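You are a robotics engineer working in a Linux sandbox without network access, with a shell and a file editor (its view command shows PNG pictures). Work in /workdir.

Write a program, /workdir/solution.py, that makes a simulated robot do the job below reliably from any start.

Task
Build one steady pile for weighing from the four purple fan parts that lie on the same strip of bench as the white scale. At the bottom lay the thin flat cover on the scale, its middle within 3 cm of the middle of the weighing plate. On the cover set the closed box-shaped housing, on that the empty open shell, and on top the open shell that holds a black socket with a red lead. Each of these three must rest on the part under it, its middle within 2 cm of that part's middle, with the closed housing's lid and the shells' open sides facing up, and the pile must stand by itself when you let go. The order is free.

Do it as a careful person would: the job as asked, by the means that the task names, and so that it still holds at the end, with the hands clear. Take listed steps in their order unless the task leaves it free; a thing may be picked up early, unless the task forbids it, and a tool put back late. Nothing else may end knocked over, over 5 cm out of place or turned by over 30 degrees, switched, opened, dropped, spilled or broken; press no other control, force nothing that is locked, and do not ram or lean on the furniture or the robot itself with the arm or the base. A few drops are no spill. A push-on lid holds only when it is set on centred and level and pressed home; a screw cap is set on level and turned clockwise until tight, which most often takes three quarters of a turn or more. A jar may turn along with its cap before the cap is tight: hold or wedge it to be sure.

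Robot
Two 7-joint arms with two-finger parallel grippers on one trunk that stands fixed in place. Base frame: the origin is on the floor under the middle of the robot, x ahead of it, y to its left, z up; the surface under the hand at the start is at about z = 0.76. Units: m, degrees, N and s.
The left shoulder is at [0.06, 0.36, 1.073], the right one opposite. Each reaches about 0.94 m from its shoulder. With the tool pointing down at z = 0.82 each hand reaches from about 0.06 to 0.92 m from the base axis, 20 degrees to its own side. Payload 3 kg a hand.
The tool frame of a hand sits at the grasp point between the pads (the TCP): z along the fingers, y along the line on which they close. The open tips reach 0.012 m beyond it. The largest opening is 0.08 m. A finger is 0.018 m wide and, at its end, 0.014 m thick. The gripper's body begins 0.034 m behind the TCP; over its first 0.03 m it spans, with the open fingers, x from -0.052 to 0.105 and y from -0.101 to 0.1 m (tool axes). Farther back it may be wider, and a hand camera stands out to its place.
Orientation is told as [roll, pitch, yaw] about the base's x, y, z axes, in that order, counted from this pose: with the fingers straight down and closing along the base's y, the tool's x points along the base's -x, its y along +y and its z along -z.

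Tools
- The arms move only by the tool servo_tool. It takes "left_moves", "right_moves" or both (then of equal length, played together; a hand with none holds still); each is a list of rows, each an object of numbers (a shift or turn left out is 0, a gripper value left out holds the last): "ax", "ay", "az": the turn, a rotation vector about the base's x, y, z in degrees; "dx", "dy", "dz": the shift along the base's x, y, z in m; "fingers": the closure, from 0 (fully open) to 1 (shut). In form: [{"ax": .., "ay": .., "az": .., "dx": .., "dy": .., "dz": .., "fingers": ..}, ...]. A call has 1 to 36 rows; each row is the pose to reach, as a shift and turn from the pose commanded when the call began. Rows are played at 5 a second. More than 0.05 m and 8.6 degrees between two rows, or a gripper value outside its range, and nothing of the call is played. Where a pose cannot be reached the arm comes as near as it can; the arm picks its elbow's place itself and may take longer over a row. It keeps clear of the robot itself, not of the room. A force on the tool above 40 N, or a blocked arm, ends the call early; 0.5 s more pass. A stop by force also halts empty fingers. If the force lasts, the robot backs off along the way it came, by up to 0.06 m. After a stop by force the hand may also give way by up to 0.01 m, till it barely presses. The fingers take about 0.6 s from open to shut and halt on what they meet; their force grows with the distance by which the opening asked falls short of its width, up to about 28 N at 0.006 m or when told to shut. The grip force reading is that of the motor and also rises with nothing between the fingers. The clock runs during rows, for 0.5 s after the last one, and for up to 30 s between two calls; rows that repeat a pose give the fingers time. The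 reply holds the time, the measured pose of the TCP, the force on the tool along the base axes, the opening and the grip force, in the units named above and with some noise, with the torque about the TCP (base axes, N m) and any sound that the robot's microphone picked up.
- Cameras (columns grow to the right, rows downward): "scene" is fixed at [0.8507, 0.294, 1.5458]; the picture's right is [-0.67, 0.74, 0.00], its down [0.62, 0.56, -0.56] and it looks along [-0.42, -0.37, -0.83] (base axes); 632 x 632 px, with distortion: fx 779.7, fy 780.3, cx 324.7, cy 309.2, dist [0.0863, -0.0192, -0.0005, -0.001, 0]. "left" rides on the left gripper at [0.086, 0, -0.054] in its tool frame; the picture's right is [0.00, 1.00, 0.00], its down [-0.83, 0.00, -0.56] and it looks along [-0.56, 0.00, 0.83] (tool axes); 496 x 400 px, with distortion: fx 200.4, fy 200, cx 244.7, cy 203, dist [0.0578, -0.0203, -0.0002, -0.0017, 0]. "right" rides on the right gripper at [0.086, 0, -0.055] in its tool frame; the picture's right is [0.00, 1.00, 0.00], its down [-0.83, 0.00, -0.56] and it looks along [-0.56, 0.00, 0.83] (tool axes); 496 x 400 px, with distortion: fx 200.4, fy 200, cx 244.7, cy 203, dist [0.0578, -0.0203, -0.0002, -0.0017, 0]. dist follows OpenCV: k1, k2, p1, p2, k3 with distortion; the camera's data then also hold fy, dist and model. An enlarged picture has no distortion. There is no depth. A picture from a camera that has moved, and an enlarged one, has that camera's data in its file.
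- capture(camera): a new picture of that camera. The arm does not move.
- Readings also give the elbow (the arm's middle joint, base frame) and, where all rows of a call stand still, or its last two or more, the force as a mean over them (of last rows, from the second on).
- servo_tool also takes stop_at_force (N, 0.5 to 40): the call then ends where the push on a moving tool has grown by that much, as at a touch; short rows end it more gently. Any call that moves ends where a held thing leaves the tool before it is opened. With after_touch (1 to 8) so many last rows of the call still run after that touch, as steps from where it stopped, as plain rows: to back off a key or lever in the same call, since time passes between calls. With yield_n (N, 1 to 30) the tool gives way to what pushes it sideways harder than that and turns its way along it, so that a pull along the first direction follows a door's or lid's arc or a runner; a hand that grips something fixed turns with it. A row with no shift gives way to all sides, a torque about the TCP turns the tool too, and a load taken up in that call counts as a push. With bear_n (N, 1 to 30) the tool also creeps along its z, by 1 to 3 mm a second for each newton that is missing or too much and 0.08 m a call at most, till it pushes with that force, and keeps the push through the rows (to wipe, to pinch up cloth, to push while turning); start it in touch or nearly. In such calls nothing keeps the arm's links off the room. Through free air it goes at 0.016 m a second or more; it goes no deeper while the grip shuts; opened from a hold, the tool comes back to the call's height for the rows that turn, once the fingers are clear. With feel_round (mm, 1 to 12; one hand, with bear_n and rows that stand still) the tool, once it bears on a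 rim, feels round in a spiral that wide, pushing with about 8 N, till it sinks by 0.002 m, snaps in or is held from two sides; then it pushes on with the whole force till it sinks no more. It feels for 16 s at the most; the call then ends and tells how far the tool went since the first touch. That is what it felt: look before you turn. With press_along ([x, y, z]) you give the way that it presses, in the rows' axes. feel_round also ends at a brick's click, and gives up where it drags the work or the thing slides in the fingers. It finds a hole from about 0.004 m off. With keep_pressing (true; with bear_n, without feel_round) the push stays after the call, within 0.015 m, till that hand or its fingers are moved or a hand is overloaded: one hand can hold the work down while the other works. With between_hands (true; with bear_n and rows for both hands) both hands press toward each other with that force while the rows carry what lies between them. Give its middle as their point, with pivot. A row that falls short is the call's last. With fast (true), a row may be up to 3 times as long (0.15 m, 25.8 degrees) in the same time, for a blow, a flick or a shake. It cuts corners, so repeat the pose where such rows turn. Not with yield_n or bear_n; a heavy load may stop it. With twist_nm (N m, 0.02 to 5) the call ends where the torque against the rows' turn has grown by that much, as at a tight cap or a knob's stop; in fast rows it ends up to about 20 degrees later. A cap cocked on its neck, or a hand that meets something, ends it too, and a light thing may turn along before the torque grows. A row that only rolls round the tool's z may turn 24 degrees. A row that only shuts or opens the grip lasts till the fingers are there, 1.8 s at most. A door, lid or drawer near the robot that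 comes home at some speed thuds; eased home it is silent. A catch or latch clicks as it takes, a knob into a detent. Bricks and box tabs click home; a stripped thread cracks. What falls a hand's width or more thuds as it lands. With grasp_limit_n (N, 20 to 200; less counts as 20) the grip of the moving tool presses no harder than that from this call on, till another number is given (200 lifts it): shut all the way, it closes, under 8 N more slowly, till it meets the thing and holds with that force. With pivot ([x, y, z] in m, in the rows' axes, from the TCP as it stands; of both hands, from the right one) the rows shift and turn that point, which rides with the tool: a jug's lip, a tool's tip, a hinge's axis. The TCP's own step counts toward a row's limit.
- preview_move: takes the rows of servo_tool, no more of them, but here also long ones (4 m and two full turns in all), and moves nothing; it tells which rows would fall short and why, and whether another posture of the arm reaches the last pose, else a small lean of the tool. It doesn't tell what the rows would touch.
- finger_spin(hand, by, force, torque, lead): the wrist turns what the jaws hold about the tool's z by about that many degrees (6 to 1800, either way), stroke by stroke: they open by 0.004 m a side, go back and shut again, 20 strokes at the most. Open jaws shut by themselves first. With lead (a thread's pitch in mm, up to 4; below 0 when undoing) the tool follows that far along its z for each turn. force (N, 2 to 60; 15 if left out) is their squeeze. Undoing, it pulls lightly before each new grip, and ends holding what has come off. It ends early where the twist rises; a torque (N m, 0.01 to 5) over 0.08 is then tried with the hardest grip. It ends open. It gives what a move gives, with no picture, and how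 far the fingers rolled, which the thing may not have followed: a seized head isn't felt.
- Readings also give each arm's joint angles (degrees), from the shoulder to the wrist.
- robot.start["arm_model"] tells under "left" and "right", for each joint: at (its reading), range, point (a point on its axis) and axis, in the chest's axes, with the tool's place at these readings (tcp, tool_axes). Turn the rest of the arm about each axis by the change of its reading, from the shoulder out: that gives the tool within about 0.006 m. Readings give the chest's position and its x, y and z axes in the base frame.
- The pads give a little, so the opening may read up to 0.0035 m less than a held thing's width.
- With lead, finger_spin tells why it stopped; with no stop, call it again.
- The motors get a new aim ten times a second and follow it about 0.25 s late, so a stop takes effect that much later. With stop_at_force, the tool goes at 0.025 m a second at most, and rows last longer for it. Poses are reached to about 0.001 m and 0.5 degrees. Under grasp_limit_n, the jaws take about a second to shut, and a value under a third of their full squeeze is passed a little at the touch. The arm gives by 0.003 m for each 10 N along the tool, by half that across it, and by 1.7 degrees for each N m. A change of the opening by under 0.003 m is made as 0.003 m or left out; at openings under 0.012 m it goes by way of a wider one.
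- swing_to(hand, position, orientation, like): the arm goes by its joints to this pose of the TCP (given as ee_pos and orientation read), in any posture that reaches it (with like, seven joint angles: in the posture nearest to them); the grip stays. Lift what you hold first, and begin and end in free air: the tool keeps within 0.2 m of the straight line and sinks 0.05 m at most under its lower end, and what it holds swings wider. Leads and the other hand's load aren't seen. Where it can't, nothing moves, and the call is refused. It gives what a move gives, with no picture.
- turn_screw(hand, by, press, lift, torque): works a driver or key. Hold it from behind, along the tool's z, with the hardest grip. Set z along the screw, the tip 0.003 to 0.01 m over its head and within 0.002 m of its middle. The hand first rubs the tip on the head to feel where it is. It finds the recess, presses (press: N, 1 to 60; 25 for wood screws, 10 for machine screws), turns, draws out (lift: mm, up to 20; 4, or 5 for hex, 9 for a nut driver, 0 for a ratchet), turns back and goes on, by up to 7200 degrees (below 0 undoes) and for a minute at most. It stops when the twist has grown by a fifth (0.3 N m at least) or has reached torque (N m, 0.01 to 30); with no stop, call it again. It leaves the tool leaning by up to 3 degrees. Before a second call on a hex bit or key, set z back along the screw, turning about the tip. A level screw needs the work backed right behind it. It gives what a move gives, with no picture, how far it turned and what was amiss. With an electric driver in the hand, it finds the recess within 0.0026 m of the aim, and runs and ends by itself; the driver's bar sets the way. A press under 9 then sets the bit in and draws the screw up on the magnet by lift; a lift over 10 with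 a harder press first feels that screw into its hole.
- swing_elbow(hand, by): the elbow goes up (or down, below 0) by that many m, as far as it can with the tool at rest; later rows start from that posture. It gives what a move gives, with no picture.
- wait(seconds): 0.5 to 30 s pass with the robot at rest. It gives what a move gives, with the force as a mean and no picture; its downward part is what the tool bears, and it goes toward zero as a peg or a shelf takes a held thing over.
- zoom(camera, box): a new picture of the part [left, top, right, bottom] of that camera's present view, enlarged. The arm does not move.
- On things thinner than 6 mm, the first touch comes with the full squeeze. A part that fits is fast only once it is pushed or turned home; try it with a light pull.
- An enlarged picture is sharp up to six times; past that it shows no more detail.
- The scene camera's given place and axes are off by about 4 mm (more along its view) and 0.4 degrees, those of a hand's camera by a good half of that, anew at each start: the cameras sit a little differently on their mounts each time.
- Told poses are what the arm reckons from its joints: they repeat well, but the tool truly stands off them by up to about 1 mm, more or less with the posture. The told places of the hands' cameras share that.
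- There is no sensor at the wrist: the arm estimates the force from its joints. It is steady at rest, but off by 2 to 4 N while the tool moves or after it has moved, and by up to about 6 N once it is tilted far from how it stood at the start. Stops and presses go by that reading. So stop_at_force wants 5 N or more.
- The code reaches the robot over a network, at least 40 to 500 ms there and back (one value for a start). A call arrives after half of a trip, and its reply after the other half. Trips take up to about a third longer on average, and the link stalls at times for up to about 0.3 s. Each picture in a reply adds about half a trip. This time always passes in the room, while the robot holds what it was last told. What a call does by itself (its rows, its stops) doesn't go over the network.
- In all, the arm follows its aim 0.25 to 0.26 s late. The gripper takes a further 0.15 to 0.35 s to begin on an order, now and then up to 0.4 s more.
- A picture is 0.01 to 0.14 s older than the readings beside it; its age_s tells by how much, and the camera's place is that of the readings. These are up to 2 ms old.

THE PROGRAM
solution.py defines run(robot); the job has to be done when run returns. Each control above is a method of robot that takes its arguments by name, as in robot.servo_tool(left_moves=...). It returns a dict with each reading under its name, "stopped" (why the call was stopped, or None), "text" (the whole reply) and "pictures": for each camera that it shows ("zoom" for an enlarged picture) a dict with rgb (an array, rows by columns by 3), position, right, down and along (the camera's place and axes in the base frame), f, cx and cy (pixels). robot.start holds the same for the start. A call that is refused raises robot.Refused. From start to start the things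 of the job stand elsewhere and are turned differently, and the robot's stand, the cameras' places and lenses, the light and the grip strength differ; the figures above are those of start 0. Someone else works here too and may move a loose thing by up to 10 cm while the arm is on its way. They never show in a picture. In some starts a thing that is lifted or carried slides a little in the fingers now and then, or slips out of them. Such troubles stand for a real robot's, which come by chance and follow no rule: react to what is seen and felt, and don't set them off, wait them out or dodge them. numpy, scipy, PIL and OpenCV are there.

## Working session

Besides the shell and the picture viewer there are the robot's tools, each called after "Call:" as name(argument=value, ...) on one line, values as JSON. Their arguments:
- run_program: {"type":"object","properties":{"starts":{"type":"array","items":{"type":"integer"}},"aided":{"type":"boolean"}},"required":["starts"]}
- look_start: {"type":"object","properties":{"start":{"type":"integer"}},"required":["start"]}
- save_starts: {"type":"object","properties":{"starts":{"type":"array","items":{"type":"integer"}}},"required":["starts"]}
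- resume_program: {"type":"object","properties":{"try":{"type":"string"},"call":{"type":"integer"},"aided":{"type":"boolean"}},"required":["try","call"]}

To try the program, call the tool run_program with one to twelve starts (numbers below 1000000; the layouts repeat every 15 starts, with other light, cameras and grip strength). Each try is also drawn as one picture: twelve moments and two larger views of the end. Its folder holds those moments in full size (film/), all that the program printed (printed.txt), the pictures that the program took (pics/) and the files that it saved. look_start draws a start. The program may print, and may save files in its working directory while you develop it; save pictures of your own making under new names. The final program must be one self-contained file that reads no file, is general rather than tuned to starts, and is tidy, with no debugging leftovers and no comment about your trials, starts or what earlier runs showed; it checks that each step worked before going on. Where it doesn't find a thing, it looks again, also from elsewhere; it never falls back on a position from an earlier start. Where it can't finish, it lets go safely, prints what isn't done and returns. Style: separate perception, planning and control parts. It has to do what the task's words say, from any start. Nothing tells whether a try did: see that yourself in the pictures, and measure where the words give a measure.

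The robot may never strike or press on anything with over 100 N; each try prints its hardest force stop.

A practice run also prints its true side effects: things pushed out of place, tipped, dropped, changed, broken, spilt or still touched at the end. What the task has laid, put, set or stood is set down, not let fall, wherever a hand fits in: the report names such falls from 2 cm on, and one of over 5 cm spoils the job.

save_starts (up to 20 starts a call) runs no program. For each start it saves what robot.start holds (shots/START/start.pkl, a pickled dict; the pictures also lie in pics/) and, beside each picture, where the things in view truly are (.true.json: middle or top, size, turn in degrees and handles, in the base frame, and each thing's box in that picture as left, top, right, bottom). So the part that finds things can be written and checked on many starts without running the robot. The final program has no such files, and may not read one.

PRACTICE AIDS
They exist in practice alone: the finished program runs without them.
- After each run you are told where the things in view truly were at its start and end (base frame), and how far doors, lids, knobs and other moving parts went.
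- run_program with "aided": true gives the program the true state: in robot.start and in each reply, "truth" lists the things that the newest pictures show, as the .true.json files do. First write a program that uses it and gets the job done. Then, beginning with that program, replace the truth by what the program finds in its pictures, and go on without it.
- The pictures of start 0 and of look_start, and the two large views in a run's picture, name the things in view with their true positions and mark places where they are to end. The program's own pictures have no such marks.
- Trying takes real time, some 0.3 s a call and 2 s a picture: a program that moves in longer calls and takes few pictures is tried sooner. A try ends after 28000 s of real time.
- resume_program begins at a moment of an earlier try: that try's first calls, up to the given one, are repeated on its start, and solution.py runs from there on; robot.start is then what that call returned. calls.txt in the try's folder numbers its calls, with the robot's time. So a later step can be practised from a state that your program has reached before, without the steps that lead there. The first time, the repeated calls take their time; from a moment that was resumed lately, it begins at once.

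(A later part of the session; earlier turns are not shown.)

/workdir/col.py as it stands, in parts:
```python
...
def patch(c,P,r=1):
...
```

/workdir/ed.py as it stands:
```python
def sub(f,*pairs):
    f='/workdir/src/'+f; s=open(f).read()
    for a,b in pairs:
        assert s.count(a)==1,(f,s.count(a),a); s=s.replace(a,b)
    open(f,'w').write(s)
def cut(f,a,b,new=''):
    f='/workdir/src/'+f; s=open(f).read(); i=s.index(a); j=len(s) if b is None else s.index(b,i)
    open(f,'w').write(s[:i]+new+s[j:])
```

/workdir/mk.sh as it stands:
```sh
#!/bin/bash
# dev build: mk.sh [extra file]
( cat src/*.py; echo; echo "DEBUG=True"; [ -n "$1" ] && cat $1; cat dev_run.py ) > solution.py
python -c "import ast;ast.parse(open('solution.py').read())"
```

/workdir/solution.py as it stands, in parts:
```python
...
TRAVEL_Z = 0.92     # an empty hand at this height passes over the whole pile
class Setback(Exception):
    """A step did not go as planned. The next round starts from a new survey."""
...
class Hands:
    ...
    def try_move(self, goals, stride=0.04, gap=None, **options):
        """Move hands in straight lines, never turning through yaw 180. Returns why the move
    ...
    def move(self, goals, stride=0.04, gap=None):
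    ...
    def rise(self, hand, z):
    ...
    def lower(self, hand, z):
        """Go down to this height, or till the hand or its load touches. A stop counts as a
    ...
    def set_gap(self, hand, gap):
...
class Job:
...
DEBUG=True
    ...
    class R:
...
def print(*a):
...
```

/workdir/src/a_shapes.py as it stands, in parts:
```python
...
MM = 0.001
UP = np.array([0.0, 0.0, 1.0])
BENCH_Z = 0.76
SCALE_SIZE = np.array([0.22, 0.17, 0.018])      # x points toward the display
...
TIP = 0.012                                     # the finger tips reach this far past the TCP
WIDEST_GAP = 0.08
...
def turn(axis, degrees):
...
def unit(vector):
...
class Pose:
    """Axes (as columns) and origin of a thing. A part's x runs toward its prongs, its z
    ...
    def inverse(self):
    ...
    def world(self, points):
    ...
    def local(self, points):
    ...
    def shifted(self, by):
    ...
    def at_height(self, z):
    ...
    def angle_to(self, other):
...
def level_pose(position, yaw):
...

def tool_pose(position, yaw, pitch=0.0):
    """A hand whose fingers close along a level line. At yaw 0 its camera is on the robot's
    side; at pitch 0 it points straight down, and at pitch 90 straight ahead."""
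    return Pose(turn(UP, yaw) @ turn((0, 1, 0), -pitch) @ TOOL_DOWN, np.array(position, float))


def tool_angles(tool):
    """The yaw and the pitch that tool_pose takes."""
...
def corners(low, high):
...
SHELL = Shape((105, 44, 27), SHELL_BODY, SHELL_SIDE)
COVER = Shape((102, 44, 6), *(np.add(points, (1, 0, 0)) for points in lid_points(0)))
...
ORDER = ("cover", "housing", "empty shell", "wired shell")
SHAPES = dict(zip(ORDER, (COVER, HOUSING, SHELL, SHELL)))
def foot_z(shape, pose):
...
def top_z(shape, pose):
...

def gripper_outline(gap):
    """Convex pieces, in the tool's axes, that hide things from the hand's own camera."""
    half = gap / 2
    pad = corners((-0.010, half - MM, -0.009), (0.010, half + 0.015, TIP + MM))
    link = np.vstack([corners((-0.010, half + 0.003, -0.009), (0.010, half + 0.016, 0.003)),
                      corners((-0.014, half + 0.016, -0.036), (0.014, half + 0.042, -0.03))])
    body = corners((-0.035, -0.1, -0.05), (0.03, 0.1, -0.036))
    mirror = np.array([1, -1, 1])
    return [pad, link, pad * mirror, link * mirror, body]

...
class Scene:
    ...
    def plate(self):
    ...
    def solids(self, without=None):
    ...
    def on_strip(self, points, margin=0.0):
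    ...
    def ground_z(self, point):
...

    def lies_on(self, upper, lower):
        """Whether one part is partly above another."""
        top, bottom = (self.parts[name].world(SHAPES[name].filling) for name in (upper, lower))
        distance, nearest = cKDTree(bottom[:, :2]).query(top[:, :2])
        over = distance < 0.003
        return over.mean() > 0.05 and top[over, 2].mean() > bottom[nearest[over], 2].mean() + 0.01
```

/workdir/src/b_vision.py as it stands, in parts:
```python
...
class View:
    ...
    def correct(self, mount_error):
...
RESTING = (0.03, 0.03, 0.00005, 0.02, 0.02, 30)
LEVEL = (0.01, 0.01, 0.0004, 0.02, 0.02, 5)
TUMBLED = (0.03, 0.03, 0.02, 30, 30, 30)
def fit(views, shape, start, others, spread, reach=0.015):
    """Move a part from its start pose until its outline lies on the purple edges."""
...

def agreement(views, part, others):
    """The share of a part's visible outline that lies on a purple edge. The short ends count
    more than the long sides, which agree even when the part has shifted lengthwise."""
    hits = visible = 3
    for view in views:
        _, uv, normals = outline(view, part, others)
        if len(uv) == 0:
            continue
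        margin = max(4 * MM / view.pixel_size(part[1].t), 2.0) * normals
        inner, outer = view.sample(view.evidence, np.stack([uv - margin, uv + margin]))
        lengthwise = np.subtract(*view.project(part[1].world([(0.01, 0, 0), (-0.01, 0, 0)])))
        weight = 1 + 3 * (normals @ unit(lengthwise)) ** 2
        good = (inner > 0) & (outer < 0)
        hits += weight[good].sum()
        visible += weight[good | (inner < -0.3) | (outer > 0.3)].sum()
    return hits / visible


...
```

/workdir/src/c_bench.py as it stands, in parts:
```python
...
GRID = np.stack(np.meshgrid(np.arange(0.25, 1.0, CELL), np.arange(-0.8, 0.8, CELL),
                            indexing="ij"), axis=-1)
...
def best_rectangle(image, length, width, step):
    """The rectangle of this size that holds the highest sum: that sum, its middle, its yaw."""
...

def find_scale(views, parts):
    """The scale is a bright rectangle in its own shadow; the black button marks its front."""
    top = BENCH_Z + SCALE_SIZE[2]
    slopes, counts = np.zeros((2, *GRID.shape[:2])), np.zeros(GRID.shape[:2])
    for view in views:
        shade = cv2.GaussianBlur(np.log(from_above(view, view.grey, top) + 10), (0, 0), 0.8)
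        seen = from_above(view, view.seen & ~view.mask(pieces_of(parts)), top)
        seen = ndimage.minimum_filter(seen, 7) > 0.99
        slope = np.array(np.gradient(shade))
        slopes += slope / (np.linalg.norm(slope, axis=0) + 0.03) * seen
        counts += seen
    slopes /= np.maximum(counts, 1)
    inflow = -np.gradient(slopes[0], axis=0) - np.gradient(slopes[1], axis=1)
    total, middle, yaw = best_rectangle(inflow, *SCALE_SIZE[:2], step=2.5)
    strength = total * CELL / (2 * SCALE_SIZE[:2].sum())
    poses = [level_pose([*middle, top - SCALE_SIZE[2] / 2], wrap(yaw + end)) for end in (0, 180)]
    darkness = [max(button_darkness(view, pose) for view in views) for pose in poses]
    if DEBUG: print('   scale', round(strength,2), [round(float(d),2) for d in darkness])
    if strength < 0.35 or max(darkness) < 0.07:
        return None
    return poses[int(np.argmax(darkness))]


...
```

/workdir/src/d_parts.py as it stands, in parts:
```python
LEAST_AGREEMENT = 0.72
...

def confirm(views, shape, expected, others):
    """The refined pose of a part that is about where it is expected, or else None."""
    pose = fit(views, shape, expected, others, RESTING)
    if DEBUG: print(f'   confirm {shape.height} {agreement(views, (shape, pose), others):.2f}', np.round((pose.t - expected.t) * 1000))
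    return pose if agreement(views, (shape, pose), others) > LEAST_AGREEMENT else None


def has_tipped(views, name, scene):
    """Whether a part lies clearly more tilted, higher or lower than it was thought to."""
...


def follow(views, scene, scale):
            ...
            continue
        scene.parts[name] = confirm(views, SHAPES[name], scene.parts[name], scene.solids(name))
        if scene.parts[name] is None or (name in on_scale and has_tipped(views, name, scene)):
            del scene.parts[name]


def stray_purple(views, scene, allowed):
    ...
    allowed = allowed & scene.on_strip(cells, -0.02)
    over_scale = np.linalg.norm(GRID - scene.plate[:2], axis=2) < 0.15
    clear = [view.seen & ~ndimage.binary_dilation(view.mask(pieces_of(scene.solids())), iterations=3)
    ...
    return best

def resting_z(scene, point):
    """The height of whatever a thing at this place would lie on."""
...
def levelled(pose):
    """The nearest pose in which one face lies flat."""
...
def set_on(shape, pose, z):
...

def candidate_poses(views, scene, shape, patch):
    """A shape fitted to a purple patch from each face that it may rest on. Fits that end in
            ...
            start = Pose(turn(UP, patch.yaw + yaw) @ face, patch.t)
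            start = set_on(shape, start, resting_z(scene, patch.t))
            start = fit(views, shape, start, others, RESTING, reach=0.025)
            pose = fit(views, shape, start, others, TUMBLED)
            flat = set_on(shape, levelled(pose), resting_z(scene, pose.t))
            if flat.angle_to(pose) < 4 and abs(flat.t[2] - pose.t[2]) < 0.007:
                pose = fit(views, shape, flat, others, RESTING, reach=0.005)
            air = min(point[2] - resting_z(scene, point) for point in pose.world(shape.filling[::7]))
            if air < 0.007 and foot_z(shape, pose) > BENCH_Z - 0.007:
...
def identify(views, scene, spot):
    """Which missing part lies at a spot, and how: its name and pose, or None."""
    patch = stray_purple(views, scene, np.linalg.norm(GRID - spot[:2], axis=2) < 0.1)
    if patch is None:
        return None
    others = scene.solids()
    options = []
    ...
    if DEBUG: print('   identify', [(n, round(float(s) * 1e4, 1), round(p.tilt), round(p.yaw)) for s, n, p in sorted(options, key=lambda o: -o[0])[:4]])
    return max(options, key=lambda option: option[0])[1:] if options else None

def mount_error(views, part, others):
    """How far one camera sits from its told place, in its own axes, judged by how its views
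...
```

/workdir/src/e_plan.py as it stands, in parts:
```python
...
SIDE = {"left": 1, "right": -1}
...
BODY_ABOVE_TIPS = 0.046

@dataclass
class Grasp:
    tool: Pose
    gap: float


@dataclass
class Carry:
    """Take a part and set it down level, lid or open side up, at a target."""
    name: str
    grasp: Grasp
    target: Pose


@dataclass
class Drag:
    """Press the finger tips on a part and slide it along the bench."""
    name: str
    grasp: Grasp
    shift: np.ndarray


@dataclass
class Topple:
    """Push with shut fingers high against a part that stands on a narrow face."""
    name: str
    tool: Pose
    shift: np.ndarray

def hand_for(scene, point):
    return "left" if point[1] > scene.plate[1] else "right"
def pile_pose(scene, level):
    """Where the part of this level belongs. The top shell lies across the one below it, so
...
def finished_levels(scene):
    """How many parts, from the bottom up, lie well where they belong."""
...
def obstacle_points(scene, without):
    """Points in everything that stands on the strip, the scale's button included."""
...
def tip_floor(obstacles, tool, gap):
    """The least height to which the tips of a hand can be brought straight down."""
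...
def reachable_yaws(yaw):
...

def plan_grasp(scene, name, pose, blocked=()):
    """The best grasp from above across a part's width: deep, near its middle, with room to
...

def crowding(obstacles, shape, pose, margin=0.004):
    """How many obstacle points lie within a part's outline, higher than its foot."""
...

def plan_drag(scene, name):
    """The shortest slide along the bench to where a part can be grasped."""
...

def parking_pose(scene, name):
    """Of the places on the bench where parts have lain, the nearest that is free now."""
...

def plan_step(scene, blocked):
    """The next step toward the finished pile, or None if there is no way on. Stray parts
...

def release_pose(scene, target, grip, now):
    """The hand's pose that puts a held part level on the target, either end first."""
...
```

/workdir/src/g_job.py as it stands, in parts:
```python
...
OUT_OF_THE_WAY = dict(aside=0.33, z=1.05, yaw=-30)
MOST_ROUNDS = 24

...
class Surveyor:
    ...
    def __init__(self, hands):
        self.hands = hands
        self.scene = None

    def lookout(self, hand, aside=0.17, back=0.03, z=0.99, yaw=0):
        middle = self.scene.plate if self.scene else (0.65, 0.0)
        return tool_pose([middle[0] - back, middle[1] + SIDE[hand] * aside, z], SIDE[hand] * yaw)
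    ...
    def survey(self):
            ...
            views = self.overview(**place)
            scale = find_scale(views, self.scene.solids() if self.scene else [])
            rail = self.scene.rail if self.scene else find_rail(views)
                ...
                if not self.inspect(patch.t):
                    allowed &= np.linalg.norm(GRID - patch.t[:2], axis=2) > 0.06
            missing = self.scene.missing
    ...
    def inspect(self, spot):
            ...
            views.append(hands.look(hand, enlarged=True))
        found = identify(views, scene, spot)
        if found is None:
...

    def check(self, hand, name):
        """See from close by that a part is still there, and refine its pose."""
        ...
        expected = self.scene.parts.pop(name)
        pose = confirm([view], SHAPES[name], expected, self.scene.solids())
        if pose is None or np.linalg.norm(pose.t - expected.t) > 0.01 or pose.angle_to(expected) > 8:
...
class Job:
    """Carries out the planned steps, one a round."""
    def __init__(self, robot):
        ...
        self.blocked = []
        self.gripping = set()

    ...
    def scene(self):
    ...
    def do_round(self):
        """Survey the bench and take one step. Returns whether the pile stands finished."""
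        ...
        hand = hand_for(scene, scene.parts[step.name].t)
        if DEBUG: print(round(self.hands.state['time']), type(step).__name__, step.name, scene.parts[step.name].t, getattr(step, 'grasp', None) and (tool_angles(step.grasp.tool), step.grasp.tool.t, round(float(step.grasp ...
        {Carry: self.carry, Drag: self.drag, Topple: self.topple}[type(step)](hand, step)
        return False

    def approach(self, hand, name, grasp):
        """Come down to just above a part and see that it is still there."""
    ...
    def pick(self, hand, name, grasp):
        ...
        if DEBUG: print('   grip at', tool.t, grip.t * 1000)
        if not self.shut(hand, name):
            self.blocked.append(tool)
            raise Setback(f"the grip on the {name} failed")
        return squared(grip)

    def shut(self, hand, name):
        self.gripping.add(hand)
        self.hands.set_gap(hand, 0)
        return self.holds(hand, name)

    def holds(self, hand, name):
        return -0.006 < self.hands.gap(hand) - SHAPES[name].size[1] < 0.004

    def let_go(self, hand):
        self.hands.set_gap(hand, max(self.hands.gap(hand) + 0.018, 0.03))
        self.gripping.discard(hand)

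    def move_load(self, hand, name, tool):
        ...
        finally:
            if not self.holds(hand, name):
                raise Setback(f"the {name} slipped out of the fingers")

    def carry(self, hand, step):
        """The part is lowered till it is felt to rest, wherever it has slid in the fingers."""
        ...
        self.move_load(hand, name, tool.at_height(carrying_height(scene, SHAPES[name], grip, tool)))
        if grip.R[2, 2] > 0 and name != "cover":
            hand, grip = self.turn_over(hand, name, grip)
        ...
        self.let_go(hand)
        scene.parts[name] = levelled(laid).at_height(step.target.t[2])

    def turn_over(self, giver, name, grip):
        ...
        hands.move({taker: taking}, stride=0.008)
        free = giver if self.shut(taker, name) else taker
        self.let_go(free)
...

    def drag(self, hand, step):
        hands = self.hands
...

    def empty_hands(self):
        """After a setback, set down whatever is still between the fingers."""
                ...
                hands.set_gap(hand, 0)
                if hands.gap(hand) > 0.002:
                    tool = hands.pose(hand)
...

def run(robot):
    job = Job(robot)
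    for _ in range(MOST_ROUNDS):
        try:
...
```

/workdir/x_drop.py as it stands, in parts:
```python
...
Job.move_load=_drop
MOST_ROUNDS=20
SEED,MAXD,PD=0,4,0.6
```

```bash
cd /workdir && cp -r src bak/src2 && cat > e1.py <<'E'
from ed import *
# ---- geometry
sub('a_shapes.py',
('''def tool_pose(position''','''def aligned(pose, direction):
    """The nearest pose in which one of a thing's axes lies along a direction."""
    shares = direction @ pose.R
    axis = np.abs(shares).argmax()
    swing = Rotation.align_vectors([direction], [pose.R[:, axis] * np.sign(shares[axis])])[0]
    return Pose(swing.as_matrix() @ pose.R, pose.t)


def tool_pose(position'''),
('''def gripper_outline(gap):''','''def laid_flat(shape, pose, z):
    """The nearest pose in which a face of a part lies on a level surface at this height."""
    pose = aligned(pose, UP)
    return pose.shifted(UP * (z - foot_z(shape, pose)))


def gripper_outline(gap):'''),
('''body]

@dataclass''','''body]


@dataclass'''),
('''    def lies_on(self''','''    def resting_z(self, point):
        """The height of whatever a thing at this place would lie on."""
        tops = [top_z(shape, pose) for shape, pose in self.solids()
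                if (np.abs(pose.local(point)[:2]) < shape.size[:2] / 2).all()]
        return max([self.ground_z(point), *tops])

    def is_near_plate(self, point):
        return np.linalg.norm((point - self.plate)[:2]) < 0.14

    def lies_on(self'''))
sub('b_vision.py',
('''LEVEL = (0.01, 0.01, 0.0004, 0.02, 0.02, 5)''','''LEVEL = (0.03, 0.03, 0.003, 0.02, 0.02, 30)'''),
('def agreement(views, part, others):','def agreement(views, part, others, all_known):'),
('''which agree even when the part has shifted lengthwise."""''','''which agree even when the part has shifted lengthwise. Purple
    beyond the outline speaks against the part only when all the other parts are known."""'''),
('(outer > 0.3)].sum()','(all_known & (outer > 0.3))].sum()'))
sub('c_bench.py',
('''def find_scale(views, parts):
    """The scale is a bright rectangle in its own shadow; the black button marks its front."""
    top = BENCH_Z + SCALE_SIZE[2]
''','''def cells_near(point, radius):
    return np.linalg.norm(GRID - point[:2], axis=2) < radius


def find_scale(views, scene):
    """The scale is a bright rectangle in its own shadow; the black button marks its front.
    Once there is a scene, the search keeps to where the scale could have been pushed."""
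    top = BENCH_Z + SCALE_SIZE[2]
    parts, allowed = (scene.solids(), cells_near(scene.scale.t, 0.25)) if scene else ([], True)
'''),
('best_rectangle(inflow, ','best_rectangle(inflow * allowed, '))
cut('d_parts.py','def confirm(','def has_tipped','''def confirm(views, scene, name, expected):
    """The refined pose of a part that is about where it is expected, or else None."""
    shape, others = SHAPES[name], scene.solids(without=name)
    pose = fit(views, shape, expected, others, LEVEL)
    share = agreement(views, (shape, pose), others, len(others) == len(ORDER) - 1)
    if DEBUG: print(f'   confirm {name} {share:.2f}', np.round((pose.t - expected.t) * 1000))
    return pose.at_height(expected.t[2]) if share > LEAST_AGREEMENT else None


''')
sub('d_parts.py',
('''confirm(views, SHAPES[name], scene.parts[name], scene.solids(name))
        if scene.parts[name] is None or (name in on_scale and has_tipped(views, name, scene)):
''','''confirm(views, scene, name, scene.parts[name])
        if scene.parts[name] is None or (name in on_scale and not scene.missing
                                         and has_tipped(views, name, scene)):
'''),
('np.linalg.norm(GRID - scene.plate[:2], axis=2) < 0.15','cells_near(scene.plate, 0.15)'),
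('np.linalg.norm(GRID - spot[:2], axis=2) < 0.1)','cells_near(spot, 0.1))'),
('set_on(shape, start, resting_z(scene, patch.t))','laid_flat(shape, start, scene.resting_z(patch.t))'),
('set_on(shape, levelled(pose), resting_z(scene, pose.t))','laid_flat(shape, pose, scene.resting_z(pose.t))'),
('resting_z(scene, point) for point in','scene.resting_z(point) for point in'))
cut('d_parts.py','def resting_z(','def candidate_poses')
# ---- planning
cut('e_plan.py','@dataclass\nclass Grasp','def hand_for','''@dataclass
class Grasp:
    """A hand's pose and opening, and the width and the place in a part of what it shuts on."""
    tool: Pose
    gap: float = 0.0
    width: float = 0.0
    place: np.ndarray = None


@dataclass
class Carry:
    """Take a part and set it down at a target."""
    name: str
    grasp: Grasp
    target: Pose


@dataclass
class Slide:
    """Press the shut finger tips on a part and draw them along. On its middle that drags the
    part; on the top edge of one that stands on a narrow face it tips it over."""
    name: str
    grasp: Grasp
    shift: np.ndarray


''')
cut('e_plan.py','def plan_grasp','def crowding','''def grip_sections(shape, pose):
    """The cross-sections by which a part can be held, each with a cost and the least depth
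    of grip: the whole part, or else the top of one side wall of an open shell."""
    _, y, z = shape.size / 2
    for x in (-0.005, 0.005, -0.015, 0.015, -0.025, 0.025, -0.035):
        yield corners((x, -y, -z), (x, y, z))[:4], 0.3 * abs(x + 0.005), min(0.012, 1.2 * z)
    if shape is SHELL and pose.tilt < 30:
        for wall in (y, -y):
            yield corners((-0.032, 0.92 * wall, z - 0.013), (-0.032, wall, z))[:4], 0.04, 0.006


def plan_grasp(scene, name, pose, blocked=()):
    """The best grasp from above across a part: deep, near its middle, with room to spare, and
    unlike the grasps that were blocked before. None if the fingers don't fit."""
    shape = SHAPES[name]
    obstacles = obstacle_points(scene, name)
    pile_is_tall = obstacles[:, 2].max() > BENCH_Z + BODY_ABOVE_TIPS
    best, least_cost = None, np.inf
    for section, section_cost, least_depth in grip_sections(shape, pose):
        place = section.mean(axis=0)
        foot, _, lower_rim, _ = np.sort(pose.world(section)[:, 2])
        for yaw in reachable_yaws(pose.yaw):
            tool = tool_pose(pose.world(place), yaw)
            width = np.ptp(tool.local(pose.world(section))[:, 1])
            camera_outward = tool.R[:, 0] @ unit(tool.t - scene.plate) > 0
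            for room in (0.010, 0.006):
                gap = min(width + 2 * room, WIDEST_GAP)
                tips = max(tip_floor(obstacles, tool, gap), foot) + 0.003 * (shape is not COVER)
                cost = section_cost + (tips - foot) + (0.010 - room)
                cost += 0.002 * (camera_outward != pile_is_tall)
                cost += sum(0.02 * (old.angle_to(tool) < 45) for old in blocked
                            if np.linalg.norm((old.t - tool.t)[:2]) < 0.02)
                if lower_rim - tips >= least_depth and cost < least_cost:
                    best, least_cost = Grasp(tool.at_height(tips + TIP), gap, width, place), cost
    return best


''')
cut('e_plan.py','def plan_drag','def parking_pose','''def slide_along(obstacles, name, point, yaw, shift):
    """A slide that presses on this point, if the hand has room for it."""
    for yaw in reachable_yaws(yaw):
        tool = tool_pose(point + UP * TIP, yaw)
        if all(tip_floor(obstacles, tool.shifted(shift * share), 0.0) < point[2] - 0.002
               for share in (0, 0.5, 1)):
            return Slide(name, Grasp(tool), shift)
    return None


def plan_drag(scene, name):
    """The shortest slide to where a part has room around it to be grasped."""
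    shape, pose = SHAPES[name], scene.parts[name]
    if shape is SHELL and pose.tilt < 45:
        return None
    obstacles = obstacle_points(scene, name)
    flat = laid_flat(shape, pose, scene.ground_z(pose.t))
    point = pose.t + aligned(pose, UP).R.T @ UP @ pose.R.T * (flat.t[2] - foot_z(shape, flat))
    slides = []
    for heading in range(0, 360, 30):
        way, crowded = turn(UP, heading)[:, 0], crowding(obstacles, shape, flat)
        for distance in np.arange(0.01, 0.12, 0.01):
            end = flat.shifted(way * distance)
            before, crowded = crowded, crowding(obstacles, shape, end)
            if crowded > 1.2 * before or not scene.on_strip(end.t, 0.035):
                break
            if crowding(obstacles, shape, end, 0.025) == 0:
                slides.append(slide_along(obstacles, name, point, pose.yaw, way * distance))
                break
    return min(filter(None, slides), key=lambda slide: np.linalg.norm(slide.shift), default=None)


def plan_topple(scene, name):
    """Tip a part that stands on the bench onto its bottom, if there is room for that."""
    shape, pose = SHAPES[name], scene.parts[name]
    obstacles = obstacle_points(scene, name)
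    way = -unit(pose.R[:, 2] * (1, 1, 0))
    heading, tall = np.degrees(np.arctan2(way[1], way[0])), top_z(shape, pose) - BENCH_Z
    landing = level_pose(pose.t + way * (shape.height + tall) / 2, heading + 90 * (tall < 0.07))
    landing = laid_flat(shape, landing, BENCH_Z)
    if crowding(obstacles, shape, landing) or not scene.on_strip(landing.t, 0.03):
        return None
    edge = pose.at_height(BENCH_Z + tall).t + way * (shape.height / 2 - MM)
    return slide_along(obstacles, name, edge, heading, way * 0.04)


''')
cut('e_plan.py','def plan_step','def release_pose','''def plan_for(scene, name, target, blocked):
    """The step that brings a part toward a target, or None if it is boxed in."""
    pose = scene.parts[name]
    if abs(pose.tilt - 90) < 45:
        if topple := plan_topple(scene, name):
            return topple
        target = parking_pose(scene, name)
    grasp = plan_grasp(scene, name, pose, blocked)
    return Carry(name, grasp, target) if grasp else plan_drag(scene, name)


def plan_step(scene, blocked):
    """The next step toward the finished pile, or None if there is no way on. Stray parts
    near the plate are cleared first, and so is whatever keeps the fingers from a part."""
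    level = finished_levels(scene)
    strays = [name for name in ORDER[level + 1:] if scene.is_near_plate(scene.parts[name].t)]
    name = max(strays, key=lambda n: scene.parts[n].t[2]) if strays else ORDER[level]
    target = parking_pose(scene, name) if strays else pile_pose(scene, level)
    rest = set(ORDER)
    while True:
        rest.remove(name)
        hindering = [other for other in rest if scene.lies_on(other, name)]
        if not hindering and (step := plan_for(scene, name, target, blocked)):
            return step
        hindering = hindering or [other for other in rest if np.linalg.norm(
            (scene.parts[other].t - scene.parts[name].t)[:2]) < 0.17]
        if not hindering:
            return None
        name = max(hindering, key=lambda n: top_z(SHAPES[n], scene.parts[n]))
        target = parking_pose(scene, name)


def squared(grip, place):
    """A part's pose in the tool's axes once the fingers have shut on a place of it."""
    turned = aligned(grip, np.array([0.0, 1.0, 0.0]))
    return turned.shifted(grip.world(place) * (1, 0, 1) - turned.world(place))


''')
# ---- control
sub('g_job.py',
('''        self.scene = None

''','''        self.scene = None
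        self.calibrated = set()

'''),
('find_scale(views, self.scene.solids() if self.scene else [])','find_scale(views, self.scene)'),
('np.linalg.norm(GRID - patch.t[:2], axis=2) > 0.06','~cells_near(patch.t, 0.06)'),
('''        pose = confirm([view], SHAPES[name], expected, self.scene.solids())''','''        pose = confirm([view], self.scene, name, expected)'''),
('''        {Carry: self.carry, Drag: self.drag, Topple: self.topple}[type(step)](hand, step)
''','''        if isinstance(step, Carry):
            self.carry(hand, step)
        else:
            self.slide(hand, step)
'''),
("getattr(step, 'grasp', None) and (tool_angles(step.grasp.tool), step.grasp.tool.t, round(float(step.grasp.gap), 3))","round(scene.parts[step.name].tilt), round(scene.parts[step.name].yaw), tool_angles(step.grasp.tool)[0].round(), step.grasp.tool.t, round(float(step.grasp.gap), 3), '->', step.target.t if isinstance(step, Carry) else step.shift"),
('self.gripping = set()','self.gripping = {}      # by hand, the width of what it has shut on'),
('''        if not self.shut(hand, name):
            self.blocked''','''        if not self.shut(hand, grasp.width):
            self.blocked'''),
('return squared(grip)','return squared(grip, grasp.place)'),
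('''    def shut(self, hand, name):
        self.gripping.add(hand)
        self.hands.set_gap(hand, 0)
        return self.holds(hand, name)

    def holds(self, hand, name):
        return -0.006 < self.hands.gap(hand) - SHAPES[name].size[1] < 0.004
''','''    def shut(self, hand, width):
        self.gripping[hand] = width
        self.hands.set_gap(hand, 0)
        return self.holds(hand)

    def holds(self, hand):
        width = self.gripping[hand]
        return 0.6 * width - 0.004 < self.hands.gap(hand) < width + 0.004
'''),
('self.gripping.discard(hand)','del self.gripping[hand]'),
('''            if not self.holds(hand, name):
                raise''','''            if not self.holds(hand):
                raise'''),
('''        if not self.holds(hand, name):
            raise''','''        if not self.holds(hand):
            raise'''),
('grip.R[2, 2] > 0 and','grip.R[2, 2] > 0.7 and'),
('levelled(laid).at_height(step.target.t[2])','laid_flat(SHAPES[name], laid, foot_z(SHAPES[name], step.target))'),
('self.shut(taker, name)','self.shut(taker, self.gripping[giver])'),
('''        free = giver if''','''        free = giver if'''),
('if hands.gap(hand) > 0.002:','if hands.gap(hand) > self.gripping[hand] / 2 - 0.004:'))
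cut('g_job.py','        found = identify(views, scene, spot)','    def check(','''        if hand not in self.calibrated and not scene.is_near_plate(spot):
            self.calibrate(hand, views, spot)
        name, pose = identify(views, scene, spot)
        pose = pose and confirm(views, scene, name, pose)
        if DEBUG: print('   found', name, pose and pose.t, hands.mount_error[hand] * 1000)
        if pose is None:
            return False
        if pose.tilt < 1 and not scene.is_near_plate(pose.t) and scene.on_strip(pose.t, 0.075):
            scene.free_places.append(pose)
        scene.parts[name] = pose
        return True

    def calibrate(self, hand, views, spot):
        """Learn where a camera truly sits from the first part that it sees on the bench."""
        for _ in range(2):
            name, pose = identify(views, self.scene, spot)
            if pose is None:
                return
            part = SHAPES[name], laid_flat(SHAPES[name], pose, BENCH_Z)
            error = mount_error(views, part, self.scene.solids())
            self.hands.mount_error[hand] += error
            for view in views:
                view.correct(error)
        self.calibrated.add(hand)

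''')
sub('d_parts.py',
('''its name and pose, or None."""''','''its name and pose, or twice None."""'''),
('''    if patch is None:
        return None
    others''','''    if patch is None:
        return None, None
    others'''),
('''    return max(options, key=lambda option: option[0])[1:] if options else None''','''    return max(options, key=lambda option: option[0], default=(0, None, None))[1:]'''))
cut('g_job.py','    def drag(','    def empty_hands','''    def slide(self, hand, step):
        hands, tool = self.hands, step.grasp.tool
        on_part = self.scene.parts[step.name].inverse() @ tool
        self.approach(hand, step.name, step.grasp)
        place = (self.scene.parts.pop(step.name) @ on_part).t
        hands.move({hand: Pose(tool.R, place).at_height(hands.pose(hand).t[2])})
        if not hands.lower(hand, tool.t[2] - 0.008):
            raise Setback(f"the fingers missed the {step.name}")
        hands.try_move({hand: hands.pose(hand).shifted(step.shift)}, stride=0.003, bear_n=6)

''')
cut('g_job.py','\n\ndef run(robot)',None,'''
    def give_up(self):
        """Let go safely, and tell what is left to do."""
        with suppress(Setback, self.hands.robot.Refused):
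            self.empty_hands()
            for hand in SIDE:
                self.hands.rise(hand, TRAVEL_Z)
        left = ORDER[finished_levels(self.scene):] if self.scene else ORDER
        print("Not done: " + (", ".join(f"laying the {name}" for name in left) or "the last check"))


def run(robot):
    job = Job(robot)
    setbacks_in_a_row = 0
    for _ in range(MOST_ROUNDS):
        try:
            job.empty_hands()
            if job.do_round():
                print("The pile stands on the scale.")
                return
            setbacks_in_a_row = 0
        except (Setback, robot.Refused) as setback:
            print(f"Setback: {setback}")
            setbacks_in_a_row += 1
            if setbacks_in_a_row == MOST_SETBACKS_IN_A_ROW:
                break
    job.give_up()
''')
sub('g_job.py',('MOST_ROUNDS = 24','MOST_ROUNDS = 30\nMOST_SETBACKS_IN_A_ROW = 8'))
E
python e1.py && grep -n "levelled\|set_on" src/*.py; sed -i 's/^MOST_ROUNDS=20/MOST_ROUNDS=24/' x_drop.py; ./mk.sh x_drop.py; python -m pyflakes solution.py 2>&1 | head
```

```text
python3.13: No module named pyflakes
```

```bash
cd /workdir && python - <<'E'
from ed import *
sub('e_plan.py',('''    point = pose.t + aligned(pose, UP).R.T @ UP @ pose.R.T * (flat.t[2] - foot_z(shape, flat))
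''','''    point = pose.world(flat.local([*flat.t[:2], top_z(shape, flat)]))
'''))
E
./mk.sh x_drop.py
```

```text
(no output)
```

Call:
run_program(starts=[1,9,26], aided=true)

```text
start 1: the program ran to its end; ended at 749 s after 323 calls; force stops 0; side effects: none; picture: runs/011_start1/film.png
truly, at the start (base frame, m): fan cover middle [0.513, 0.144, 0.763], turned 90.0 degrees; kitchen scale pan top [0.612, -0.05, 0.778], turned 90.0 degrees; closed fan shell middle [0.685, -0.22, 0.774], turned 90.0 degrees; fan shell middle [0.685, 0.12, 0.774], turned 90.0 degrees; fan cover middle [0.685, -0.222, 0.79], turned 90.0 degrees; wired fan shell middle [0.585, -0.31, 0.774], turned 90.0 degrees; socket lead middle [0.586, -0.312, 0.779], turned to -80.0 degrees (shut 0.0, open 105.0); charging socket middle [0.585, -0.287, 0.766], turned 90.0 degrees; small button middle [0.599, -0.291, 0.764], turned 90.0 degrees; belt speed dial middle [0.614, 0.415, 0.827], turned to 0.0 degrees (shut -60.0, open 60.0); belt direction switch middle [0.684, 0.412, 0.827], turned to 0.0 degrees (shut 0.0, open 60.0); marker pen middle [0.665, -0.47, 0.769], turned 90.0 degrees; belt mains switch middle [0.684, 0.478, 0.827], turned to 60.0 degrees (shut 0.0, open 60.0); belt stop button middle [0.618, 0.525, 0.825], slid to -0.0 (shut 0.0, open 0.004); kitchen scale middle [0.63, -0.05, 0.769], turned 90.0 degrees; belt start button middle [0.618, 0.575, 0.825], slid to -0.0 (shut 0.0, open 0.004)
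truly, at the end (base frame, m): fan cover middle [0.615, -0.032, 0.781], turned -1.0 degrees; kitchen scale pan top [0.612, -0.05, 0.778], turned 90.0 degrees; closed fan shell middle [0.614, -0.032, 0.798], turned 180.0 degrees; fan shell middle [0.614, -0.031, 0.831], turned 180.0 degrees; fan cover middle [0.615, -0.032, 0.814], turned 180.0 degrees; wired fan shell middle [0.613, -0.03, 0.858], turned 90.0 degrees; charging socket middle [0.613, -0.007, 0.85], turned 90.0 degrees; small button middle [0.626, -0.011, 0.848], turned 90.0 degrees; socket lead middle [0.613, -0.033, 0.863], turned to -80.1 degrees (shut 0.0, open 105.0); kitchen scale tare button middle [0.716, 0.005, 0.779], slid to -0.0 (shut 0.0, open 0.002); kitchen scale middle [0.63, -0.05, 0.769], turned 90.0 degrees; belt speed dial middle [0.614, 0.415, 0.827], turned to 0.0 degrees (shut -60.0, open 60.0); marker pen middle [0.665, -0.47, 0.769], turned 90.0 degrees; belt direction switch middle [0.684, 0.412, 0.827], turned to 0.0 degrees (shut 0.0, open 60.0); belt mains switch middle [0.684, 0.478, 0.827], turned to 60.0 degrees (shut 0.0, open 60.0)
truly, parts that move: socket lead turns from 0 (shut) to 105 (open) degrees: -80 at the start, -80.1 to -80 on the way, -80.1 at the end; belt speed dial turns from -60 (shut) to 60 (open) degrees: 0 at the start, 0 to 0 on the way, 0 at the end; belt direction switch turns from 0 (shut) to 60 (open) degrees: 0 at the start, 0 to 0 on the way, 0 at the end; belt mains switch turns from 0 (shut) to 60 (open) degrees: 60 at the start, 60 to 60 on the way, 60 at the end; belt stop button slides from 0 (shut) to 4 (open) mm: -0 at the start, -0 to -0 on the way, -0 at the end; belt start button slides from 0 (shut) to 4 (open) mm: -0 at the start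, -0 to -0 on the way, -0 at the end; kitchen scale tare button slides from 0 (shut) to 2 (open) mm: -0 at the start, -0 to -0 on the way, -0 at the end
Note: DROP housing 0.82
Setback: the housing slipped out of the fingers
Note: DROP housing 0.77
Setback: the housing slipped out of the fingers
Setback: the housing is not where it was
Setback: the housing is not where it was
Note: DROP housing 0.66
Setback: the housing slipped out of the fingers
Setback: the empty shell slipped out of the fingers
Setback: a move was stopped: stopped in row 6 (left hand): the held thing left the tool; the commanded pose is now the measured one
Setback: the empty shell is not where it was
The pile stands on the scale.

start 9: the program ran to its end; ended at 569 s after 231 calls; force stops 0; side effects: spare shell was dropped, not set down; picture: runs/011_start9/film.png
truly, at the start (base frame, m): fan cover middle [0.584, 0.304, 0.763], turned 90.0 degrees; kitchen scale pan top [0.612, 0.0, 0.778], turned 90.0 degrees; closed fan shell middle [0.685, -0.17, 0.774], turned 90.0 degrees; fan shell middle [0.685, 0.17, 0.774], turned 90.0 degrees; fan cover middle [0.685, -0.171, 0.79], turned 90.0 degrees; wired fan shell middle [0.585, -0.26, 0.774], turned 90.0 degrees; socket lead middle [0.586, -0.262, 0.779], turned to -80.0 degrees (shut 0.0, open 105.0); charging socket middle [0.585, -0.236, 0.766], turned 90.0 degrees; small button middle [0.599, -0.24, 0.764], turned 90.0 degrees; belt speed dial middle [0.614, 0.465, 0.827], turned to 0.0 degrees (shut -60.0, open 60.0); kitchen scale middle [0.63, 0.0, 0.769], turned 90.0 degrees; belt direction switch middle [0.684, 0.462, 0.827], turned to 0.0 degrees (shut 0.0, open 60.0); marker pen middle [0.665,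 -0.42, 0.769], turned 90.0 degrees; belt mains switch middle [0.684, 0.528, 0.827], turned to 60.0 degrees (shut 0.0, open 60.0); belt stop button middle [0.618, 0.575, 0.825], slid to -0.0 (shut 0.0, open 0.004); kitchen scale tare button middle [0.716, 0.055, 0.779], slid to -0.0 (shut 0.0, open 0.002)
truly, at the end (base frame, m): fan cover middle [0.61, -0.015, 0.781], turned -1.0 degrees; kitchen scale pan top [0.612, 0.0, 0.778], turned 90.0 degrees; closed fan shell middle [0.61, -0.012, 0.798], turned 179.0 degrees; fan shell middle [0.612, 0.156, 0.774], turned -158.0 degrees; fan cover middle [0.611, -0.012, 0.814], turned 179.0 degrees; wired fan shell middle [0.585, -0.26, 0.774], turned 90.0 degrees; socket lead middle [0.586, -0.262, 0.779], turned to -80.0 degrees (shut 0.0, open 105.0); charging socket middle [0.585, -0.236, 0.766], turned 90.0 degrees; small button middle [0.599, -0.24, 0.764], turned 90.0 degrees; belt speed dial middle [0.614, 0.465, 0.827], turned to 0.0 degrees (shut -60.0, open 60.0); kitchen scale middle [0.63, 0.0, 0.769], turned 90.0 degrees; kitchen scale tare button middle [0.716, 0.055, 0.779], slid to -0.0 (shut 0.0, open 0.002); belt direction switch middle [0.684, 0.462, 0.827], turned to 0.0 degrees (shut 0.0, open 60.0); marker pen middle [0.665, -0.42, 0.769], turned 90.0 degrees
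truly, parts that move: socket lead turns from 0 (shut) to 105 (open) degrees: -80 at the start, -80 to -80 on the way, -80 at the end; belt speed dial turns from -60 (shut) to 60 (open) degrees: 0 at the start, 0 to 0 on the way, 0 at the end; belt direction switch turns from 0 (shut) to 60 (open) degrees: 0 at the start, 0 to 0 on the way, 0 at the end; belt mains switch turns from 0 (shut) to 60 (open) degrees: 60 at the start, 60 to 60 on the way, 60 at the end; belt stop button slides from 0 (shut) to 4 (open) mm: -0 at the start, -0 to -0 on the way, -0 at the end; kitchen scale tare button slides from 0 (shut) to 2 (open) mm: -0 at the start, -0 to -0 on the way, -0 at the end; pliers handle turns from 0 (shut) to 30 (open) degrees: 30 at the start, 30 to 30 on the way, 30 at the end; belt start button slides from 0 (shut) to 4 (open) mm: -0 at the start, -0 to -0 on the way, -0 at the end
Note: DROP housing 0.71
Setback: the housing slipped out of the fingers
Note: DROP empty shell 0.72
Setback: the empty shell slipped out of the fingers
Setback: the grip on the empty shell failed
Note: DROP empty shell 0.76
Setback: nothing is under the empty shell
Setback: the housing is not where it was
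Setback: could not find the cover
Setback: could not find the cover
Setback: could not find the cover
Setback: could not find the cover
Not done: laying the cover, laying the housing, laying the empty shell, laying the wired shell

start 26: the program ran to its end; ended at 459 s after 214 calls; force stops 0; side effects: none; picture: runs/011_start26/film.png
truly, at the start (base frame, m): fan cover middle [0.524, 0.1, 0.763], turned 90.0 degrees; kitchen scale pan top [0.562, -0.05, 0.778], turned 90.0 degrees; closed fan shell middle [0.635, -0.22, 0.774], turned 90.0 degrees; fan shell middle [0.635, 0.12, 0.774], turned 90.0 degrees; fan cover middle [0.635, -0.222, 0.79], turned 90.0 degrees; wired fan shell middle [0.535, -0.31, 0.774], turned 90.0 degrees; kitchen scale tare button middle [0.666, 0.005, 0.779], slid to -0.0 (shut 0.0, open 0.002); socket lead middle [0.536, -0.312, 0.779], turned to -80.0 degrees (shut 0.0, open 105.0); charging socket middle [0.535, -0.287, 0.766], turned 90.0 degrees; small button middle [0.549, -0.291, 0.764], turned 90.0 degrees; kitchen scale middle [0.58, -0.05, 0.769], turned 90.0 degrees; belt direction switch middle [0.634, 0.412, 0.827], turned to 0.0 degrees (shut 0.0, open 60.0); belt speed dial middle [0.564, 0.415, 0.827], turned to 0.0 degrees (shut -60.0, open 60.0); marker pen middle [0.615, -0.47, 0.769], turned 90.0 degrees; belt mains switch middle [0.634, 0.478, 0.827], turned to 60.0 degrees (shut 0.0, open 60.0); belt stop button middle [0.568, 0.525, 0.825], slid to -0.0 (shut 0.0, open 0.004)
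truly, at the end (base frame, m): fan cover middle [0.564, -0.054, 0.781], turned -2.0 degrees; kitchen scale pan top [0.562, -0.05, 0.778], turned 90.0 degrees; closed fan shell middle [0.563, -0.055, 0.798], turned 175.0 degrees; fan shell middle [0.563, -0.054, 0.831], turned 174.0 degrees; fan cover middle [0.565, -0.055, 0.814], turned 175.0 degrees; wired fan shell middle [0.563, -0.054, 0.858], turned 85.0 degrees; charging socket middle [0.565, -0.03, 0.85], turned 85.0 degrees; socket lead middle [0.564, -0.057, 0.862], turned to -83.6 degrees (shut 0.0, open 105.0); small button middle [0.579, -0.036, 0.848], turned 85.0 degrees; kitchen scale tare button middle [0.666, 0.005, 0.779], slid to -0.0 (shut 0.0, open 0.002); kitchen scale middle [0.58, -0.05, 0.769], turned 90.0 degrees; belt speed dial middle [0.564, 0.415, 0.827], turned to 0.0 degrees (shut -60.0, open 60.0); marker pen middle [0.615, -0.47, 0.769], turned 90.0 degrees; belt direction switch middle [0.634, 0.412, 0.827], turned to 0.0 degrees (shut 0.0, open 60.0); belt mains switch middle [0.634, 0.478, 0.827], turned to 60.0 degrees (shut 0.0, open 60.0); belt stop button middle [0.568, 0.525, 0.825], slid to -0.0 (shut 0.0, open 0.004)
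truly, parts that move: kitchen scale tare button slides from 0 (shut) to 2 (open) mm: -0 at the start, -0 to -0 on the way, -0 at the end; socket lead turns from 0 (shut) to 105 (open) degrees: -80 at the start, -83.6 to -80 on the way, -83.6 at the end; belt direction switch turns from 0 (shut) to 60 (open) degrees: 0 at the start, 0 to 0 on the way, 0 at the end; belt speed dial turns from -60 (shut) to 60 (open) degrees: 0 at the start, 0 to 0 on the way, 0 at the end; belt mains switch turns from 0 (shut) to 60 (open) degrees: 60 at the start, 60 to 60 on the way, 60 at the end; belt stop button slides from 0 (shut) to 4 (open) mm: -0 at the start, -0 to -0 on the way, -0 at the end; belt start button slides from 0 (shut) to 4 (open) mm: -0 at the start, -0 to -0 on the way, -0 at the end
Note: DROP cover 0.73
Setback: the cover slipped out of the fingers
Note: DROP empty shell 0.35
Setback: the empty shell slipped out of the fingers
Note: DROP empty shell 0.61
Setback: the empty shell slipped out of the fingers
Note: DROP wired shell 0.9
Setback: the wired shell slipped out of the fingers
The pile stands on the scale.
```

```bash
cd /workdir && sed -n '18,200p' runs/011_start9/dbg.txt | cut -c1-190 | grep -v "scale 0" | head -90
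```

```text
119 Carry cover [0.584 0.304 0.763] 0 90 90.0 [0.584 0.299 0.772] 0.064 -> [0.612 0.    0.781]
   confirm cover 1.00 [-0. -0. -1.]
   confirm cover 0.97 [-0. -0. -1.]
   grip at [0.584 0.298 0.772] [-5.11  -0.151  9.49 ]
   laid [-0.39  -0.057  0.31 ]
   confirm cover 0.98 [ 2.  0. -1.]
   tipped cover 0.5 -0.7
   confirm housing 0.97 [ 1. -0. -1.]
   confirm wired shell 1.00 [ 1.  0. -1.]
   confirm empty shell 0.97 [ 1. -0. -1.]
160 Carry housing [ 0.687 -0.171  0.777] 0 90 -90.0 [ 0.687 -0.176  0.775] 0.064 -> [0.614 0.    0.8  ]
   confirm housing 1.00 [-2. -0. -0.]
   confirm housing 1.00 [ 0. -1. -1.]
   grip at [ 0.684 -0.176  0.775] [ 3.457  1.29  -1.746]
Note: DROP housing 0.71
Setback: the housing slipped out of the fingers
   confirm cover 1.00 [-0.  0. -0.]
   confirm wired shell 0.99 [ 0.  0. -1.]
   confirm empty shell 0.96 [-0. -0. -1.]
   identify [('housing', 38.4, 10, 155), ('housing', 33.8, 171, 154), ('housing', 31.9, 168, -25), ('housing', 31.8, 99, 157)]
   confirm housing 0.96 [-0.  0.  0.]
   found housing [ 0.632 -0.051  0.8  ] [0.22  0.454 4.541]
213 Carry housing [ 0.632 -0.051  0.8  ] 10 155 -25.0 [ 0.636 -0.053  0.799] 0.069 -> [0.613 0.001 0.8  ]
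   confirm housing 0.97 [ 1. -1. -2.]
   confirm housing 0.85 [ 1.  4. -3.]
   grip at [ 0.637 -0.054  0.798] [ 5.847  4.292 -1.261]
   laid [0.709 0.36  3.402]
   confirm housing 1.00 [-1.  2.  0.]
   tipped housing 0.8 -0.0
   confirm wired shell 1.00 [ 0.  0. -1.]
   confirm empty shell 0.96 [ 0.  0. -1.]
253 Carry empty shell [0.687 0.17  0.773] 0 90 -90.0 [0.687 0.165 0.775] 0.064 -> [0.613 0.003 0.831]
   confirm empty shell 1.00 [-1. -1. -1.]
   confirm empty shell 0.99 [ 0. -1. -4.]
   grip at [0.686 0.165 0.775] [3.467 0.272 1.81 ]
Note: DROP empty shell 0.72
Setback: the empty shell slipped out of the fingers
   confirm housing 0.97 [-0. -0.  0.]
   confirm wired shell 1.00 [ 0. -0. -1.]
   identify [('empty shell', 38.4, 90, 179), ('empty shell', 32.6, 90, 0), ('empty shell', 32.5, 90, -1), ('empty shell', 29.5, 90, -180)]
   confirm empty shell 1.00 [ 0.  0. -1.]
   found empty shell [0.669 0.122 0.782] [-1.104 -0.342  6.58 ]
306 Carry empty shell [0.669 0.122 0.782] 90 179 -1.0 [0.673 0.122 0.793] 0.047 -> [0.686 0.17  0.773]
   confirm empty shell 1.00 [ 0.  0. -1.]
   confirm empty shell 1.00 [ 0.  1. -2.]
   grip at [0.674 0.122 0.793] [ 5.362  1.    10.767]
Setback: the grip on the empty shell failed
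   confirm housing 0.99 [ 0.  0. -0.]
   confirm wired shell 1.00 [-0.  0. -0.]
   identify [('empty shell', 40.6, 0, -180), ('empty shell', 34.2, 0, 0), ('empty shell', 1.9, 85, 97), ('empty shell', 1.4, 104, 22)]
   confirm empty shell 0.99 [ 0. -0. -0.]
   found empty shell [0.669 0.116 0.773] [-1.104 -0.342  6.58 ]
353 Carry empty shell [0.669 0.116 0.773] 0 -180 0.0 [0.701 0.138 0.789] 0.022 -> [0.613 0.003 0.831]
   confirm empty shell 1.00 [ 1.  1. -1.]
   confirm empty shell 0.98 [-0.  0. -1.]
   grip at [0.702 0.138 0.789] [ 32.273 -20.763  15.576]
Note: DROP empty shell 0.76
Setback: nothing is under the empty shell
   confirm housing 0.98 [ -2. -15.   0.]
   confirm wired shell 1.00 [ 0. -0. -1.]
   identify [('empty shell', 40.9, 4, -158), ('empty shell', 34.5, 7, 22), ('empty shell', 0.5, 82, 65), ('empty shell', 0.1, 95, 76)]
   confirm empty shell 0.99 [-0. -0.  0.]
   found empty shell [0.612 0.156 0.773] [-1.104 -0.342  6.58 ]
418 Carry housing [ 0.611 -0.012  0.8  ] 0 179 -1.0 [ 0.616 -0.012  0.799] 0.064 -> [0.613 0.001 0.8  ]
   confirm housing 0.94 [-2. -1.  0.]
   confirm housing 0.78 [ -0. -14.   1.]
Setback: the housing is not where it was
   confirm cover 0.44 [-1. 13.  1.]
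   confirm wired shell 1.00 [-0.  0. -1.]
   confirm empty shell 0.99 [ 0. -1.  1.]
   identify [('housing', 46.6, 1, 179), ('housing', 42.1, 172, 0), ('housing', 41.2, 180, 179), ('housing', 40.7, 1, -1)]
   confirm housing 1.00 [-0. -0. -0.]
   found housing [ 0.611 -0.012  0.802] [0.22  0.454 4.541]
   confirm housing 0.99 [ 0.  1. -0.]
   confirm wired shell 0.97 [ 0. -1.  2.]
   confirm empty shell 1.00 [ 1.  0. -1.]
   confirm housing 1.00 [ 0.  0. -1.]
   confirm wired shell 1.00 [0. 2. 3.]
   confirm empty shell 1.00 [-1.  0.  0.]
   confirm housing 0.89 [-3. -1. -1.]
   confirm wired shell 1.00 [-1. -1. -1.]
   confirm empty shell 0.98 [-0. -0.  2.]
Setback: could not find the cover
   confirm housing 0.97 [ 3. -0. -1.]
   confirm wired shell 1.00 [ 0.  0. -1.]
   confirm empty shell 0.99 [ 0. -0.  0.]
   confirm housing 0.99 [ 0.  0. -0.]
   confirm wired shell 1.00 [ 0. -0.  1.]
   confirm empty shell 1.00 [ 0.  0. -0.]
   confirm housing 1.00 [-0.  1. -2.]
```

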